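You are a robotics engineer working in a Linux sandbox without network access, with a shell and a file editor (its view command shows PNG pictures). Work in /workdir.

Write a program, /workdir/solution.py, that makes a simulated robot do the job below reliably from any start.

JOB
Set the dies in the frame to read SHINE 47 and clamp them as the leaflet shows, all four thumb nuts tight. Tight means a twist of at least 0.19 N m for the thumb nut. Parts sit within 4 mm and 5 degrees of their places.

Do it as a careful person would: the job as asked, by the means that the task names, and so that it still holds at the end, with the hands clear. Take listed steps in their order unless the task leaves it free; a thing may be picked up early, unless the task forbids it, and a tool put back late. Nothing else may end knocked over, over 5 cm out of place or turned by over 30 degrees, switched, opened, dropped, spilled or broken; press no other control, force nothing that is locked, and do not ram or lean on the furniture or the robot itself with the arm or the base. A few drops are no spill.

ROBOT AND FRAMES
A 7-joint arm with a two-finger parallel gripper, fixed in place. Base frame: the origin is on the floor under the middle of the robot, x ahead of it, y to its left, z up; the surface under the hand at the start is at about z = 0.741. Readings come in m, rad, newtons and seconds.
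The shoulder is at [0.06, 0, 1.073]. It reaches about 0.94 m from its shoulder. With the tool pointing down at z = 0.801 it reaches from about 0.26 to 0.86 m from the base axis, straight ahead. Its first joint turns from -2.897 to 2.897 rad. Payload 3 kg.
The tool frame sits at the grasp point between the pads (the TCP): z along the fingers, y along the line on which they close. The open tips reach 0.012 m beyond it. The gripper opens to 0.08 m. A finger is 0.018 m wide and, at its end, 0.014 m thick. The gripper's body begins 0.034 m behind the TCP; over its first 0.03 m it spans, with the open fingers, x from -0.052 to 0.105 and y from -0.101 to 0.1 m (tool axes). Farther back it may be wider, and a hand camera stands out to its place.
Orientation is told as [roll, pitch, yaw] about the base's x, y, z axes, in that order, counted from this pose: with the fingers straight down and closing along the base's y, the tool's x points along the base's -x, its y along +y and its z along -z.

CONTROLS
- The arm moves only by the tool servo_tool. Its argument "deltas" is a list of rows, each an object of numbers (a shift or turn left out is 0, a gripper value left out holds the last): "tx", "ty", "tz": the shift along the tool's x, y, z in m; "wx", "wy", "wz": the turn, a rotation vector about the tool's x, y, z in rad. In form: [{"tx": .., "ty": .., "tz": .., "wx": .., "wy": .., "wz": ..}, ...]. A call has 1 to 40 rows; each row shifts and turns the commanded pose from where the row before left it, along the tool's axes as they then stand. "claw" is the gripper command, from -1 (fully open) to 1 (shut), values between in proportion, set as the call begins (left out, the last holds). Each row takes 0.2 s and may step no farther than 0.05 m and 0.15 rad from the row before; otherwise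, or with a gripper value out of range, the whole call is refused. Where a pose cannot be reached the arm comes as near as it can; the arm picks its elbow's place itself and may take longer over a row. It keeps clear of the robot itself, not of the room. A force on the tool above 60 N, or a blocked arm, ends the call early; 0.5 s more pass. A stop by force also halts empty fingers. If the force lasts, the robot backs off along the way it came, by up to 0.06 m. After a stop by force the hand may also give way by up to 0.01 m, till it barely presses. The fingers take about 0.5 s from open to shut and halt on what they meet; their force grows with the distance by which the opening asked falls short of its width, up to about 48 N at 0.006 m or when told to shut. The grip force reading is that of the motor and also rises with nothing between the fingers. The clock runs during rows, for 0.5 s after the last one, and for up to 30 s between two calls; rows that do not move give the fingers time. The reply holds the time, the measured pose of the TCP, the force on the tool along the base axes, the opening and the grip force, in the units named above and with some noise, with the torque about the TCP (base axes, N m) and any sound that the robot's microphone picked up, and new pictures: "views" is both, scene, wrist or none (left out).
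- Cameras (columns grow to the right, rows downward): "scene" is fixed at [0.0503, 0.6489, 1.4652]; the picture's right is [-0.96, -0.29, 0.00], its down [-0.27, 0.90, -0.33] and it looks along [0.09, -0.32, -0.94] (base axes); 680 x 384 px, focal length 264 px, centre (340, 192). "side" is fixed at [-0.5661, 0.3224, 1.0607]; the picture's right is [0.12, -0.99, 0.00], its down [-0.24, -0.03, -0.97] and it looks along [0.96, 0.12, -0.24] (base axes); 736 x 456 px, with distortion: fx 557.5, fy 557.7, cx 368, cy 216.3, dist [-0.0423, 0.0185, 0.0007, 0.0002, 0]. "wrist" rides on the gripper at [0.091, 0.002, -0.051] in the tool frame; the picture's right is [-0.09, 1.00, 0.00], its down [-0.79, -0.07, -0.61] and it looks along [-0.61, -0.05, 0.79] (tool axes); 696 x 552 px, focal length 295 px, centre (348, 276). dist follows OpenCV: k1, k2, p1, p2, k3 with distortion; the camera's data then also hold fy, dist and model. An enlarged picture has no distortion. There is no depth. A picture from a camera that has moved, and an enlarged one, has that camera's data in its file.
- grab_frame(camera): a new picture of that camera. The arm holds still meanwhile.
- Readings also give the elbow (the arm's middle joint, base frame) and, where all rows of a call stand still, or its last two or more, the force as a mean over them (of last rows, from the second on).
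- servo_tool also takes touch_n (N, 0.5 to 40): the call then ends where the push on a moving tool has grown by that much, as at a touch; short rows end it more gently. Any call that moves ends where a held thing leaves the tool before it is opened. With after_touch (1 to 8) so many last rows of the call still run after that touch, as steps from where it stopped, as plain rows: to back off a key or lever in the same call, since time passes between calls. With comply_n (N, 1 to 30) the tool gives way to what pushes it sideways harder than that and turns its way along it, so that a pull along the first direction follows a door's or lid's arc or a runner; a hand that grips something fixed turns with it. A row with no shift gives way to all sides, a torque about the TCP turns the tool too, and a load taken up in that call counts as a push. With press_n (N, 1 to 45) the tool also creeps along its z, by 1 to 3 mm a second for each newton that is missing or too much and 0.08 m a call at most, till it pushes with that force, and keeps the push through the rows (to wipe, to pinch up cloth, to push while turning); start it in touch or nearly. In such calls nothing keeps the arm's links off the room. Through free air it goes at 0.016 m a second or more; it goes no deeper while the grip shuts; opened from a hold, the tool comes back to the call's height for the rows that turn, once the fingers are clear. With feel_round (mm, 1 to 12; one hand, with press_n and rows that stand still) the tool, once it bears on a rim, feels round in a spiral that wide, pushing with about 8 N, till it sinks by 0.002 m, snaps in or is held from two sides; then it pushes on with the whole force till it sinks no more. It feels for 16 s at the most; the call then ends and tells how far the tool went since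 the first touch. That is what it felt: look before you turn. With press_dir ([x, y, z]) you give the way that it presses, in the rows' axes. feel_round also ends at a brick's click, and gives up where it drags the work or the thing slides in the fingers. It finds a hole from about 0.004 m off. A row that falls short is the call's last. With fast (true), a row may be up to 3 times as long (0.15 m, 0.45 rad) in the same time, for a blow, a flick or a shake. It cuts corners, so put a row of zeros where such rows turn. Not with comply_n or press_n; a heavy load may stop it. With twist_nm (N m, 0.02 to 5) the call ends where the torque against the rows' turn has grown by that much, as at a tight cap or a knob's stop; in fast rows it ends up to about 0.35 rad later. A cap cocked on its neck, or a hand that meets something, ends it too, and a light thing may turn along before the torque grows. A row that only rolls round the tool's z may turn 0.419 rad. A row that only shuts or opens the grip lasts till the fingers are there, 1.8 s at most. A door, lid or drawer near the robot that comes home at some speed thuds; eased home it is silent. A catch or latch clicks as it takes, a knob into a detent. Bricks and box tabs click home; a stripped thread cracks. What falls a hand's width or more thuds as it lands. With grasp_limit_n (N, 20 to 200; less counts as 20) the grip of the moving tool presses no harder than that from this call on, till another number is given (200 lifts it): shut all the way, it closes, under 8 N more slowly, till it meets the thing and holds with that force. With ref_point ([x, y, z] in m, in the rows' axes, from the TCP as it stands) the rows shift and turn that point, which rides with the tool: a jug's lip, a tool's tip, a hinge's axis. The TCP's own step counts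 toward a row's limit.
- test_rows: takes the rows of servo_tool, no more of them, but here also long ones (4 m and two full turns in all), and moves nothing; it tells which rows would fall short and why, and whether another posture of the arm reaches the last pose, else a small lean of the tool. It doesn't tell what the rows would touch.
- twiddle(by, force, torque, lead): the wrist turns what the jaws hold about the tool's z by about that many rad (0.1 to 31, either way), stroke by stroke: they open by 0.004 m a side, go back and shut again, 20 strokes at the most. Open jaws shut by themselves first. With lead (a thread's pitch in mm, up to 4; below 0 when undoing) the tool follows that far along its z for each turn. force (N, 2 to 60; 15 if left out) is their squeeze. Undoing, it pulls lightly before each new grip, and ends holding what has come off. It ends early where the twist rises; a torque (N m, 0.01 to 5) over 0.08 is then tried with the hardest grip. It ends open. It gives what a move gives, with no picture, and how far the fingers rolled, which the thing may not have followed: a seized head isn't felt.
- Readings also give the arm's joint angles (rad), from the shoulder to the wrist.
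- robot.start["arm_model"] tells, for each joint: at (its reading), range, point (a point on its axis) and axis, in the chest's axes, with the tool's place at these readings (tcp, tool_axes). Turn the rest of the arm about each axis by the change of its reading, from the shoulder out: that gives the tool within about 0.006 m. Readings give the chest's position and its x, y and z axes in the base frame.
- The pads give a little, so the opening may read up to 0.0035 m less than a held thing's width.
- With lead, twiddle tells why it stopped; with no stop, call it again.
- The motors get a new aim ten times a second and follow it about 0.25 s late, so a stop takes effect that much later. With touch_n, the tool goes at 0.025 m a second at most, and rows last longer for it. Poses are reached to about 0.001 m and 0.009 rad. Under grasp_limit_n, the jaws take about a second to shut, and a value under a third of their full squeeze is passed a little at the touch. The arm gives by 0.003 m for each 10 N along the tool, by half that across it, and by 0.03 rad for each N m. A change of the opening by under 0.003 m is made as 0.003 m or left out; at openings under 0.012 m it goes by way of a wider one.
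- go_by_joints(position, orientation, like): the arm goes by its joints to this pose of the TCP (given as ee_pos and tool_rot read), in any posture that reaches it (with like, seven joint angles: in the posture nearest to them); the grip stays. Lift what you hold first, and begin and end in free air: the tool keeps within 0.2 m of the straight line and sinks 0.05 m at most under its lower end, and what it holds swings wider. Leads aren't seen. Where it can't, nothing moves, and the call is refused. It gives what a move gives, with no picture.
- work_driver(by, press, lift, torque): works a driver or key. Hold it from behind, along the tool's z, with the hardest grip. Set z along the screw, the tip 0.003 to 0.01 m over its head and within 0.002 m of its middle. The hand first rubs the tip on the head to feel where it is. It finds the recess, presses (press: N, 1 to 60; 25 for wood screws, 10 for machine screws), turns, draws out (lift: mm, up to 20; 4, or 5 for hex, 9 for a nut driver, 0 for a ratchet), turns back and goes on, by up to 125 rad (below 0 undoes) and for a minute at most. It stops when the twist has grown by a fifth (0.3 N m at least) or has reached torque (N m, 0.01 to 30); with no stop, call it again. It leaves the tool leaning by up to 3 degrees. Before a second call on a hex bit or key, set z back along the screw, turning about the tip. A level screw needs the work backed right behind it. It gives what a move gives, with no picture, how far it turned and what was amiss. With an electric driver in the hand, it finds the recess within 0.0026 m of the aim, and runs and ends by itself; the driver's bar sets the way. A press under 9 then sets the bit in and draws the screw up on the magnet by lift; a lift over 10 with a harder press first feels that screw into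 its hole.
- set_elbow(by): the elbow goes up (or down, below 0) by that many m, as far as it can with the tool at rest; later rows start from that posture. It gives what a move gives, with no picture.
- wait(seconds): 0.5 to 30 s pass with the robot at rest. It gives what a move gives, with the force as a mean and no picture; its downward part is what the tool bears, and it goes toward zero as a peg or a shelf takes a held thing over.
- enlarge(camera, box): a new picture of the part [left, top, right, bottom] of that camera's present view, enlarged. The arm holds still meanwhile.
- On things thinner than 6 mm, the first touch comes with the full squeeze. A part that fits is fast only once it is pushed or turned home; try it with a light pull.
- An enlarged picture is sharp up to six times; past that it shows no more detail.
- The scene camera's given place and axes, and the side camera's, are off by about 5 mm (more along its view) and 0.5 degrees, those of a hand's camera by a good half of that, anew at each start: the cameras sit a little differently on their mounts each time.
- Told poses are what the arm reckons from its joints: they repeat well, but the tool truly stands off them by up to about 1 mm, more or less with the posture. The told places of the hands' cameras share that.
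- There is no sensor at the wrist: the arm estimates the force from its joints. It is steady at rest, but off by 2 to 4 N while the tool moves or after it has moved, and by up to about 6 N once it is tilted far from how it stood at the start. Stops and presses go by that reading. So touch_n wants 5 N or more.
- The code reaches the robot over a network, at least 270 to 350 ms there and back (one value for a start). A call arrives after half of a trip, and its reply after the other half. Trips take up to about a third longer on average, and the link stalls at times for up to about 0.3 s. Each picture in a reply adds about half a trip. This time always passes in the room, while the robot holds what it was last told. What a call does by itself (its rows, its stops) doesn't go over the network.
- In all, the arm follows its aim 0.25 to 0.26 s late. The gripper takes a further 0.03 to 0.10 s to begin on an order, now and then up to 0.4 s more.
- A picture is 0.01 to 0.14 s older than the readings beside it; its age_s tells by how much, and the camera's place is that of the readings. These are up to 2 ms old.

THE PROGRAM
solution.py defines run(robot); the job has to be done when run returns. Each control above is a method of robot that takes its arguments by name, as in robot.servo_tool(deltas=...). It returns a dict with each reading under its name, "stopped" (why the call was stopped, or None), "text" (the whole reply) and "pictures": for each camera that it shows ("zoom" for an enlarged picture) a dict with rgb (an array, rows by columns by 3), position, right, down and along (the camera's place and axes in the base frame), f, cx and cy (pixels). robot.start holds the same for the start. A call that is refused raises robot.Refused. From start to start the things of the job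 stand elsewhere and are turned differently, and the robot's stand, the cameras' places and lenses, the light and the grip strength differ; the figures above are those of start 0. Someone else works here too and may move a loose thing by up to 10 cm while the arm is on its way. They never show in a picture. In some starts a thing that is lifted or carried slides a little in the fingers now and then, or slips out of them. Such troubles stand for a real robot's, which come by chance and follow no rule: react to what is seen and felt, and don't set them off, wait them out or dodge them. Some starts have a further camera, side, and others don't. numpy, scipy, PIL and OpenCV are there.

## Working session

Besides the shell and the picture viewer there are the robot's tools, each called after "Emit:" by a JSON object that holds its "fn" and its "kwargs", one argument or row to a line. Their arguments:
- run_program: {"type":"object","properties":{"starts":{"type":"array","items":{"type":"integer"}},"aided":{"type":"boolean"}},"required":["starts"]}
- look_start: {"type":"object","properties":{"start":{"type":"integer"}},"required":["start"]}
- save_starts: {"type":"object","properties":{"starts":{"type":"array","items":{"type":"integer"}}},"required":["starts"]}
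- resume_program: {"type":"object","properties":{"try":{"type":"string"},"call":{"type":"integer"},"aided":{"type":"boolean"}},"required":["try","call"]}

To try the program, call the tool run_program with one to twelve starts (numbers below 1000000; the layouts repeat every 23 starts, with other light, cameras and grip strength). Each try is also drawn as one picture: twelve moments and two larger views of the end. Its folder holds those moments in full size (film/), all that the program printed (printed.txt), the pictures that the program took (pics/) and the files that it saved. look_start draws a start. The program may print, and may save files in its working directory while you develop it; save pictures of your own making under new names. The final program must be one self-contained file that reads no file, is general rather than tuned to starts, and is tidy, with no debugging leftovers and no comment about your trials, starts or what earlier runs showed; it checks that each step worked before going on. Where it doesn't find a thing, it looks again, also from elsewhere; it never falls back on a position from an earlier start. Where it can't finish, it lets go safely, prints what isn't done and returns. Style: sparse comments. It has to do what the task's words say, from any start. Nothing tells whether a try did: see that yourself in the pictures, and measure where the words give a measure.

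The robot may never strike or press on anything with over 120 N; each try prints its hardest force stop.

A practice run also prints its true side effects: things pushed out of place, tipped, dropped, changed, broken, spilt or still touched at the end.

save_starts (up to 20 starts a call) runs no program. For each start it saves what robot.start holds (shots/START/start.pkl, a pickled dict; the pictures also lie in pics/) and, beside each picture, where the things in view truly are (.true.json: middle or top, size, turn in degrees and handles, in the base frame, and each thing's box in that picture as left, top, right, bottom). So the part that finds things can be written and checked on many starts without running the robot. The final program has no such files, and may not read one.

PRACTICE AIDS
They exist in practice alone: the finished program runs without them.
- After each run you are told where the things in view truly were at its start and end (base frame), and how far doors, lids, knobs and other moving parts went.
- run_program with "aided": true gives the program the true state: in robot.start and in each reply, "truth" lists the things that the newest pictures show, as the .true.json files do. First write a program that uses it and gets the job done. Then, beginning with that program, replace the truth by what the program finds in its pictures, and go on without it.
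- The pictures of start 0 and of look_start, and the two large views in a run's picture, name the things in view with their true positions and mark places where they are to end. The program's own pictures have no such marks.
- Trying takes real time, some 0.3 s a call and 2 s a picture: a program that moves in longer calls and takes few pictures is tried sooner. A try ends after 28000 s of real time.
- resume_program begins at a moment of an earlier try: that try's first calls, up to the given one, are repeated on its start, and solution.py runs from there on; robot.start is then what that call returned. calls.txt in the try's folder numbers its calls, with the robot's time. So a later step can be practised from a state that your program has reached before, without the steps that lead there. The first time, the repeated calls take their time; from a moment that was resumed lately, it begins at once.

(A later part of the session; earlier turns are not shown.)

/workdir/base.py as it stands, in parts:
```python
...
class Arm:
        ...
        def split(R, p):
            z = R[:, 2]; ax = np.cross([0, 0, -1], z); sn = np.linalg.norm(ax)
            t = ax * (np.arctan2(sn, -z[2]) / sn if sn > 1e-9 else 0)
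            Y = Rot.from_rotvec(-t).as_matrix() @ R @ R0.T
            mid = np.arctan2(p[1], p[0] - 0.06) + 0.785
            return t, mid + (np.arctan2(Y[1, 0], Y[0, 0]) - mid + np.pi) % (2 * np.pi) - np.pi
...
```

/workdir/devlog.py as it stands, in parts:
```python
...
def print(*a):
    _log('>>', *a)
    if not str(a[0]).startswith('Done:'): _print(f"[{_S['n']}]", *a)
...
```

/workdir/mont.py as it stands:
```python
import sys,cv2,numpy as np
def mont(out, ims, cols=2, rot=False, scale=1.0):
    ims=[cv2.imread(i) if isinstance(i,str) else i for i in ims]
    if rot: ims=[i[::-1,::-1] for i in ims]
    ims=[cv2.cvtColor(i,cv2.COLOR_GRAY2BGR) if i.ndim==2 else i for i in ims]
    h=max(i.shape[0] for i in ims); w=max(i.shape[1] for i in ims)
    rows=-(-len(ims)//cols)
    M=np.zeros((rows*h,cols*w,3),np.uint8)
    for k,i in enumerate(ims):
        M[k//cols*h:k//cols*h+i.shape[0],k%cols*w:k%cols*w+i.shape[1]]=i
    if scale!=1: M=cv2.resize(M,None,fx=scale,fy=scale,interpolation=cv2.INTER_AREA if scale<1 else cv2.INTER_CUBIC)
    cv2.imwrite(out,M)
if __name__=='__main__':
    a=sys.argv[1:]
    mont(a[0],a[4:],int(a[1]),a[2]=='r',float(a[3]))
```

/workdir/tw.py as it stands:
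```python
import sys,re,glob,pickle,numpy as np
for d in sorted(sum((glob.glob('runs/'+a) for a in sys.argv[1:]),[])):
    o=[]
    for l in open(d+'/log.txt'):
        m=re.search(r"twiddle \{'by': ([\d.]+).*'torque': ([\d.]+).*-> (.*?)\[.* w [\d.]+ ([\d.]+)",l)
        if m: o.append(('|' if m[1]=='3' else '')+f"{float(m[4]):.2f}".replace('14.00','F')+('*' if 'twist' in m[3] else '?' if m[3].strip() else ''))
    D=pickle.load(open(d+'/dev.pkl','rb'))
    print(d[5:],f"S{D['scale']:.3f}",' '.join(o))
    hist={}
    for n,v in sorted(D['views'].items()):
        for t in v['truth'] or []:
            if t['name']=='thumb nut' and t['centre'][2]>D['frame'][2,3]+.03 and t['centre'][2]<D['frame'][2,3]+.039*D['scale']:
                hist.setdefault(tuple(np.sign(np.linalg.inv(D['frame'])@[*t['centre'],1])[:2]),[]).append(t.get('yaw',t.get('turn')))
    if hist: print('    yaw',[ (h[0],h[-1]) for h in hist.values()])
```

```bash
cd /workdir && cp final_053.py solution.py; grep -B5 -A4 FORCE runs/054_start164/log.txt | cut -c1-700 | head -50; python3 tw.py '054*'
```

```text
[223 443s]  grasp nut cost 0.0 final True r 0.674 [ 0.   0.  18.9] yaw 75.0 tilt 0.0
[225 452s]  measure nut [142.7 126.5  -0.1] yaw 51.9 tilt 0.0 d [-0.  -0.1 -0. ] q 0.92
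[228 459s]  seized nut w 24.5/25.5
[230 463s]  hold nut moved 0.0 | 0.98>1.00 [ 0.  -0.  -0.2][-2.1  0.6 -0. ]
[232 467s] servo_tool {'touch_n': 8} -> stopped in row 4: the force on the tool changed by as much a [0.3901, 0.5276, 0.7928] [1.0, 1.0, 0.8] w 0.0245  
[232 467s] FORCE servo_tool clock: 466.9 ; ee_pos: [0.3901, 0.5276, 0.7928] ; tool_rot: [0.002, 0.0, 1.974] ; wrist_force: [1.0, 1.0, 0.8] ; torque: [-0.07, 0.15, 0.07] ; width: 0.0245 ; finger_force: 54.6 ; joint angles: [0.559, 0.716, 0.463, 1.899, -0.506, 0.646, -0.639] ; elbow: [0.2639, 0.1698, 1.263] ; joints allow a turn about the tool's z of: [3.665, -3.316] ; chest position: [-0.0, -0.0001, 1.0729] ; chest axes: [[1.0, 0.0, 0.0], [0.0, 1.0, 0.0], [0.0, 0.0, 1.0]] ; stopped in row 4: the force on the tool changed by as much as was asked; the commanded pose now lies on the row's line, as far along as the tool got
[232 467s]  ease True [-0.4 -0.1  0.9] [1.0, 1.0, 0.8]
[234 470s]  ease True [-0.   0.6 -0.7] [1.5, -0.8, 0.0]
[235 522s] twiddle {'by': 14, 'force': 15, 'torque': 0.2, 'lead': 1.2} ->  [0.3895, 0.5276, 0.7919] [1.3, 0.0, -1.1] w 0.0386 13.998 
[238 580s] twiddle {'by': 14, 'force': 15, 'torque': 0.2, 'lead': 1.2} ->  [0.3897, 0.528, 0.7879] [2.1, -0.7, -1.2] w 0.0384 13.998 
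--
[247 637s]  grasp nut cost 0.0 final True r 0.680 [ 0.   0.  18.9] yaw 75.0 tilt 0.0
[249 645s]  measure nut [-69.  122.8  -0. ] yaw 52.1 tilt 0.0 d [ 0.4  0.2 -0. ] q 0.85
[252 652s]  seized nut w 24.5/25.5
[254 656s]  hold nut moved 0.0 | 0.98>0.98 [ 0. -0.  0.][-0.9  0.2 -0. ]
[256 660s] servo_tool {'touch_n': 8} -> stopped in row 4: the force on the tool changed by as much a [0.5654, 0.3049, 0.7929] [1.1, 0.5, 0.3] w 0.0245  
[256 660s] FORCE servo_tool clock: 660.2 ; ee_pos: [0.5654, 0.3049, 0.7929] ; tool_rot: [0.0, 0.0, 1.447] ; wrist_force: [1.1, 0.5, 0.3] ; torque: [0.09, 0.22, 0.03] ; width: 0.0245 ; finger_force: 55.1 ; joint angles: [0.37, 0.583, 0.164, 2.047, -0.18, 0.524, -0.784] ; elbow: [0.2811, 0.1, 1.292] ; joints allow a turn about the tool's z of: [3.665, -3.316] ; chest position: [-0.0, -0.0001, 1.0729] ; chest axes: [[1.0, 0.0, 0.0], [0.0, 1.0, 0.0], [0.0, 0.0, 1.0]] ; stopped in row 4: the force on the tool changed by as much as was asked; the commanded pose now lies on the row's line, as far along as the tool got
[259 716s] twiddle {'by': 14, 'force': 15, 'torque': 0.2, 'lead': 1.2} ->  [0.5656, 0.3041, 0.792] [0.8, 0.4, -0.8] w 0.0388 13.998 
[262 773s] twiddle {'by': 14, 'force': 15, 'torque': 0.2, 'lead': 1.2} ->  [0.5659, 0.304, 0.7898] [0.6, -1.1, 0.4] w 0.0384 13.998 
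[265 825s] twiddle {'by': 14, 'force': 15, 'torque': 0.2, 'lead': 1.2} -> the twist at the wrist rose to the torque asked for [0.5654, 0.3042, 0.7876] [1.0, 0.1, -0.8] w 0.0391 9.495 
[268 829s]  measure nut [142.   42.4  25.7] yaw 59.8 tilt 0.0 d [ 0.   0.1 -0.3] q 0.98 | 0.98>0.96 [ 0.4  0.8 -0.9][0.9 0.1 0. ]
--
[271 835s]  grasp nut cost 0.1 final True r 0.632 [ 0.   0.  18.9] yaw 45.0 tilt 0.0
[273 843s]  measure nut [-56.6  76.1  -0.1] yaw 51.9 tilt 0.0 d [ 0.1  0.  -0.1] q 0.93 | 0.93>0.92 [ 0.9  0.7 -1.2][ 0.2 -0.3 -0.3]
[276 850s]  seized nut w 24.1/25.5
[278 854s]  hold nut moved 0.0 | 1.00>1.00 [-0.1  0.1 -0. ][-0.7  0.7 -0. ]
[280 857s] servo_tool {'touch_n': 8} -> stopped in row 4: the force on the tool changed by as much a [0.499, 0.2524, 0.7926] [2.2, -0.4, -0.4] w 0.0241  
[280 857s] FORCE servo_tool clock: 857.3 ; ee_pos: [0.499, 0.2524, 0.7926] ; tool_rot: [0.002, 0.002, 1.449] ; wrist_force: [2.2, -0.4, -0.4] ; torque: [0.2, 0.18, -0.01] ; width: 0.0241 ; finger_force: 55.3 ; joint angles: [0.157, 0.445, 0.318, 2.344, -0.358, 0.398, -0.67] ; elbow: [0.2601, 0.058, 1.3251] ; joints allow a turn about the tool's z of: [3.665, -3.491] ; chest position: [-0.0, -0.0001, 1.0729] ; chest axes: [[1.0, 0.0, 0.0], [0.0, 1.0, 0.0], [0.0, 0.0, 1.0]] ; stopped in row 4: the force on the tool changed by as much as was asked; the commanded pose now lies on the row's line, as far along as the tool got
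[283 913s] twiddle {'by': 14, 'force': 15, 'torque': 0.2, 'lead': 1.2} ->  [0.4988, 0.2521, 0.7924] [-0.1, 2.2, -0.4] w 0.0384 13.998 
[286 971s] twiddle {'by': 14, 'force': 15, 'torque': 0.2, 'lead': 1.2} ->  [0.4989, 0.2521, 0.7889] [1.3, -0.2, -0.3] w 0.0388 13.998 
[289 1014s] twiddle {'by': 14, 'force': 15, 'torque': 0.2, 'lead': 1.2} -> the twist at the wrist rose to the torque asked for [0.4989, 0.2521, 0.7868] [0.0, -0.6, 0.4] w 0.0393 8.762 
[292 1020s]  measure nut [142.1 -41.6  25.5] yaw 89.8 tilt 0.0 d [ 0.3 -0.1 -0.4] q 0.97 | 0.97>0.98 [ 1.1  0.3 -1.1][ 0.4 -0.3  0. ]
054_start164 S0.979 F F 8.57* F F 9.49* F F 8.76* F F 8.59* |0.04* |0.04* |0.21* |0.00*
    yaw [(-24.0, -24.0), (33.0, 33.0), (28.0, 28.0), (35.0, 35.0)]
```

```bash
cd /workdir && cat > t35.py <<'E'
import difflib
def L(r):
    rows=[l.split() for l in open(f'runs/{r}/calls.txt')]; t=[0]+[float(x[1]) for x in rows]
    return [(int(x[0]),x[3],round(t[i+1]-t[i],1),' '.join(x[4:])) for i,x in enumerate(rows)]
a,b=L('053_start164'),L('054_start164')
print({x[3] for x in a})
def groups(a):
    g=[[]]
    for x in a:
        g[-1].append(x)
        if x[1]!='servo_tool': g.append([])
    return g
A,B=groups(a),groups(b); key=lambda g:(len(g),g[-1][1] if g else '')
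f=lambda gs:' | '.join(f"{g[0][0]}:"+' '.join(f"{x[1][0]}{x[2]}" for x in g) for g in gs if g)
for op,i,j,k,l in difflib.SequenceMatcher(None,list(map(key,A)),list(map(key,B)),autojunk=False).get_opcodes():
    if op!='equal': print(op,'\n  053',f(A[max(0,i-1):j+1]),'\n  054',f(B[max(0,k-1):l+1]))
E
python3 t35.py; cat runs/04[5-9]*/log.txt runs/0[23]*/log.txt | grep -o -E -- '-> [a-z][^[]*' | sed -E 's/[0-9]+/N/g' | sort | uniq -c | sort -rn | head -20
```

```text
{''}
replace 
  053 62:s4.8 e0.3 | 64:s1.7 s2.3 s1.9 s3.0 e0.4 | 69:s1.6 s2.5 s1.5 s2.0 s1.9 e0.4 
  054 62:s4.6 e0.4 | 64:s2.0 s1.3 s2.1 s1.9 s3.1 e0.3 | 70:s1.7 s2.5 s1.4 s2.2 s1.9 e0.4
replace 
  053 158:s4.5 e0.4 | 160:s2.3 s1.2 s2.3 s1.9 s1.3 s2.0 s1.8 e0.5 | 168:s5.4 g0.4 
  054 159:s4.5 e0.3 | 161:s2.2 s2.2 s1.9 s1.3 s1.9 s1.9 e0.3 | 168:s5.4 g0.4
delete 
  053 173:s1.7 s2.2 s1.8 s4.3 e0.4 | 178:s1.5 s2.5 s1.8 e0.4 | 182:s1.7 s2.3 s1.8 e0.3 | 186:s1.7 s2.5 s1.5 s1.9 s1.9 e0.3 
  054 173:s1.7 s2.4 s2.0 s4.3 e0.4 | 178:s1.6 s2.5 s1.3 s1.9 s1.8 e0.4
replace 
  053 216:s2.2 s1.6 s2.2 s2.3 s1.7 s3.2 e0.4 | 223:s1.6 s1.4 s1.8 e0.4 | 227:s2.6 s2.4 e0.4 
  054 208:s2.3 s1.4 s1.3 s2.2 s1.9 s3.3 e0.4 | 215:s1.6 s1.8 e0.4 | 218:s2.4 s2.5 e0.4
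replace 
  053 257:s4.0 e0.4 | 259:s2.5 s1.4 s2.1 s1.9 s3.7 e0.3 | 265:s1.6 s1.7 s1.9 s1.3 t52.3 
  054 248:s4.1 e0.5 | 250:s2.6 s2.1 s1.9 s3.7 e0.4 | 255:s1.7 s1.9 s2.1 s1.4 t52.2
replace 
  053 340:s1.4 s1.9 s8.6 s1.9 s1.7 s2.6 s1.5 s2.1 t13.0 | 349:s1.7 s1.9 s8.7 s2.0 s1.7 s3.3 s1.5 s2.1 t12.4 | 358:s1.5 s1.9 s8.7 s1.9 s1.6 s1.9 s2.7 
  054 330:s1.5 s2.0 s8.7 s1.9 s1.7 s2.4 s1.5 s2.1 t13.0 | 339:s1.8 s1.8 s8.7 s2.0 s1.6 s3.4 s1.5 s1.3 s2.3 t12.5 | 349:s1.5 s2.0 s8.6 s2.0 s1.7 s1.9 s2.7
    537 -> the twist at the wrist rose to the torque asked for 
    328 -> stopped in row N: the force on the tool changed by as much a 
     31 -> stopped in row N: the held thing left the tool; the commande 
     11 -> the jaws are shut, and hold nothing 
      8 -> stopped in row N: the held thing left the tool; the command 
      4 -> stopped in row N: the arm was blocked (arm near the robot's 
      3 -> stopped in row N: the force on the tool passed its limit at  
      2 -> stopped in row N: the arm was blocked (forearm on something 
```

```bash
cd /workdir && grep -B4 -A4 'passed its limit' runs/0[2-4]*/log.txt | cut -c6-215; cat > t36.py <<'E'
import glob,cv2,json
from mont import mont
fs=sorted((f for f in glob.glob('runs/053_start164/pics/*.png') if '/000_' not in f),key=lambda f:int(f.split('/')[-1].split('_')[0]))
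ns=[int(l.split()[0]) for l in open('runs/053_start164/calls.txt') if l.split()[3] in('grab_frame','enlarge')]
F=dict(zip(ns,fs)); ims=[]
for n in (177,181,185,191,222,226):
    im=cv2.resize(cv2.imread(F[n]),(420,333),interpolation=cv2.INTER_AREA); cv2.putText(im,str(n),(3,16),0,.6,(0,255,255),2); ims.append(im)
mont('v/a.png',ims,3)
E
python3 t36.py
```

```text
034_start8/log.txt-[327 697s]  measure bar [-34.8   3.2  12.2] yaw 85.2 tilt 4.1 d [ 0.5  0.2 -0.1] q 0.96 | 0.96>0.99 [-0.2  0.1 -0.1][0.  3.3 0. ]
034_start8/log.txt-[330 703s] servo_tool {'touch_n': 8} -> stopped in row 7: the force on the tool changed by as much a [0.1959, 0.5891, 0.7775] [-0.6, -0.5, 1.9] w 0.0251  
034_start8/log.txt-[330 703s]  ease False [-1.3 -1.1 -6.8] [-0.6, -0.5, 1.9]
034_start8/log.txt-[330 703s] >> bar: the fingers met something on their way down; trying again
034_start8/log.txt:[331 704s] servo_tool {'claw': 0.15} -> stopped in row 1: the force on the tool passed its limit at  [0.1959, 0.5888, 0.778] [-0.3, -0.2, 1.4] w 0.0328  
034_start8/log.txt-[335 710s]  measure bar [-34.7   2.9  12.2] yaw 85.2 tilt 2.0 d [-0.3 -0.1 -0. ] q 1.00 | 1.00>1.00 [ 0.2 -0.3  0.1][ 0.3 -3.1  0. ]
034_start8/log.txt-[335 710s]  grasp bar cost 13.0 final False r 0.604 [  0.  139.2  15.2] yaw 90.0 tilt 0.0
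034_start8/log.txt-[337 717s]  measure bar [-34.5   2.9  12.2] yaw 85.2 tilt 2.0 d [ 0.  -0.2  0. ] q 1.00 | 1.00>1.00 [-0.   0.3  0.6][-0.4 -0.1 -0. ]
034_start8/log.txt-[340 724s]  seized bar w 18.3/18.6

048_start107/log.txt-[181 325s]  measure 4 [-299.4   69.1    0.2] yaw 173.8 tilt 0.0 d [0.1 0.4 0.3] q 0.85
048_start107/log.txt-[185 332s]  seized 4 w 56.8/57.4
048_start107/log.txt-[186 338s]  joints servo_tool [ 0.1  0.5  0.1  2.1 -0.1  0.5  1.1] [0.6186, 0.1236, 0.7969]
048_start107/log.txt-[187 338s]  hold 4 moved 0.0 | 0.84>0.87 [-0.3  0.   0.2][-0.  -0.4  0. ]
048_start107/log.txt:[191 345s] servo_tool {'claw': -0.64} -> stopped in row 1: the force on the tool passed its limit at  [0.6161, 0.1272, 0.7652] [-0.5, -0.4, -0.3] w 0.0616  
048_start107/log.txt-[193 347s]  measure 4 [70.1 -0.3  7.4] yaw 0.7 tilt 0.0 d [-0.3 -0.5 -0.4] q 0.89 | 0.89>0.89 [ 0.1  0.  -0.1][-0.3 -0.5 -0.2]
048_start107/log.txt-[193 347s] >> Done: setting 4
048_start107/log.txt-[196 352s]  measure 7 [-293.4 -152.7    0.2] yaw 50.9 tilt 0.0 d [-0.3  0.2  0.4] q 0.97
048_start107/log.txt-[196 352s]  grasp 7 cost 0.3 final True r 0.337 [ 0.   0.  22.2] yaw 180.0 tilt 0.0

048_start94/log.txt-[220 442s]  measure bar [-45.5 -86.4   0.5] yaw 91.7 tilt 0.0 d [0.  0.1 0.6] q 1.00
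048_start94/log.txt-[220 442s]  grasp bar cost 2.4 final True r 0.449 [ 0.   0.  15.3] yaw 90.0 tilt 0.0
048_start94/log.txt-[222 451s]  measure bar [-45.5 -86.6   0.5] yaw 91.8 tilt 0.0 d [-0.2 -0.  -0. ] q 0.99
048_start94/log.txt-[225 458s]  ease True [ 0.4 -0.7 -0.5] [0.1, -0.5, -0.2]
048_start94/log.txt:[226 459s] servo_tool {'claw': 1.0} -> stopped in row 1: the force on the tool passed its limit at  [0.4899, 0.1324, 0.7528] [-0.3, -0.4, 1.0] w 0.0182  
048_start94/log.txt-[226 459s]  seized bar w 18.2/19.0
048_start94/log.txt-[228 462s]  hold bar moved 0.0 | 0.98>0.98 [-0.  -0.  -0.2][-0.1 -0.   0. ]
048_start94/log.txt-[230 466s]  ease True [0.4 0.2 0.9] [-0.5, -0.6, -2.3]
048_start94/log.txt-[231 466s]  hold bar moved 0.0 | 0.98>0.98 [ 0.  -0.  -0.2][-0.1 -0.   0. ]
```

View /workdir/v/a.png

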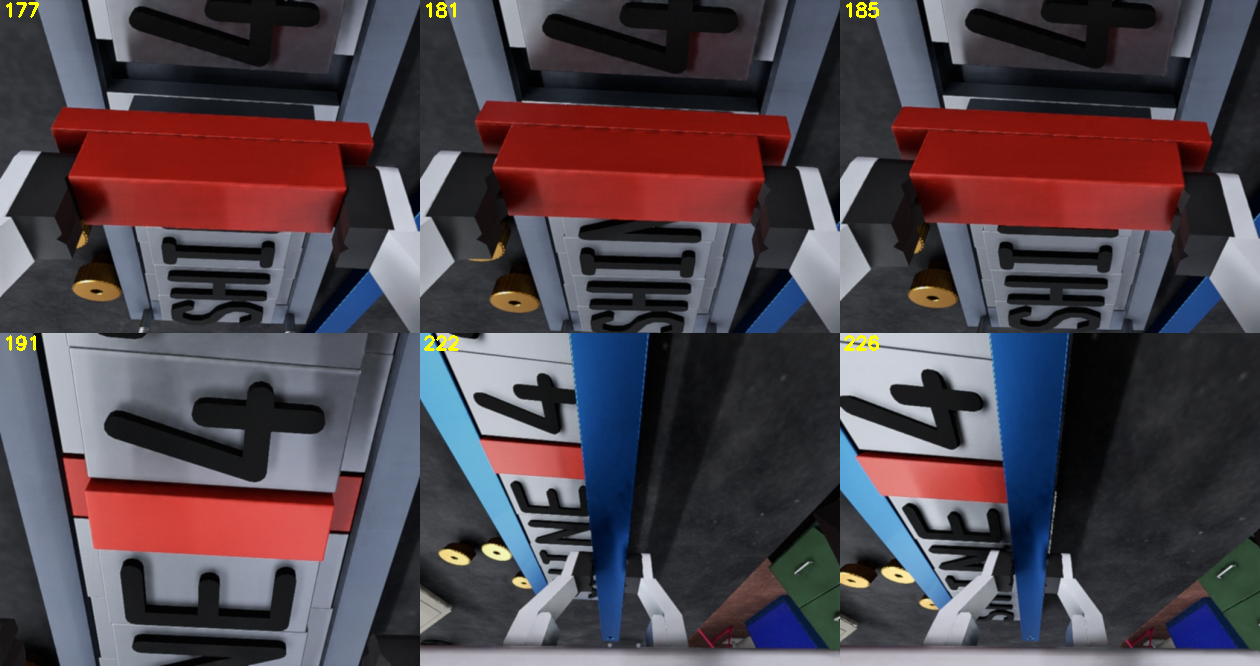

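```bash
cd /workdir && cmp solution.py runs/053_start162/solution.py && echo "identical to the tested program" && python3 -c "import solution; print(callable(solution.run))" && grep -c -i -E 'truth|pickle|DEV ONLY|imwrite' solution.py; wc -l solution.py
```

```text
identical to the tested program
True
0
1637 solution.py
```

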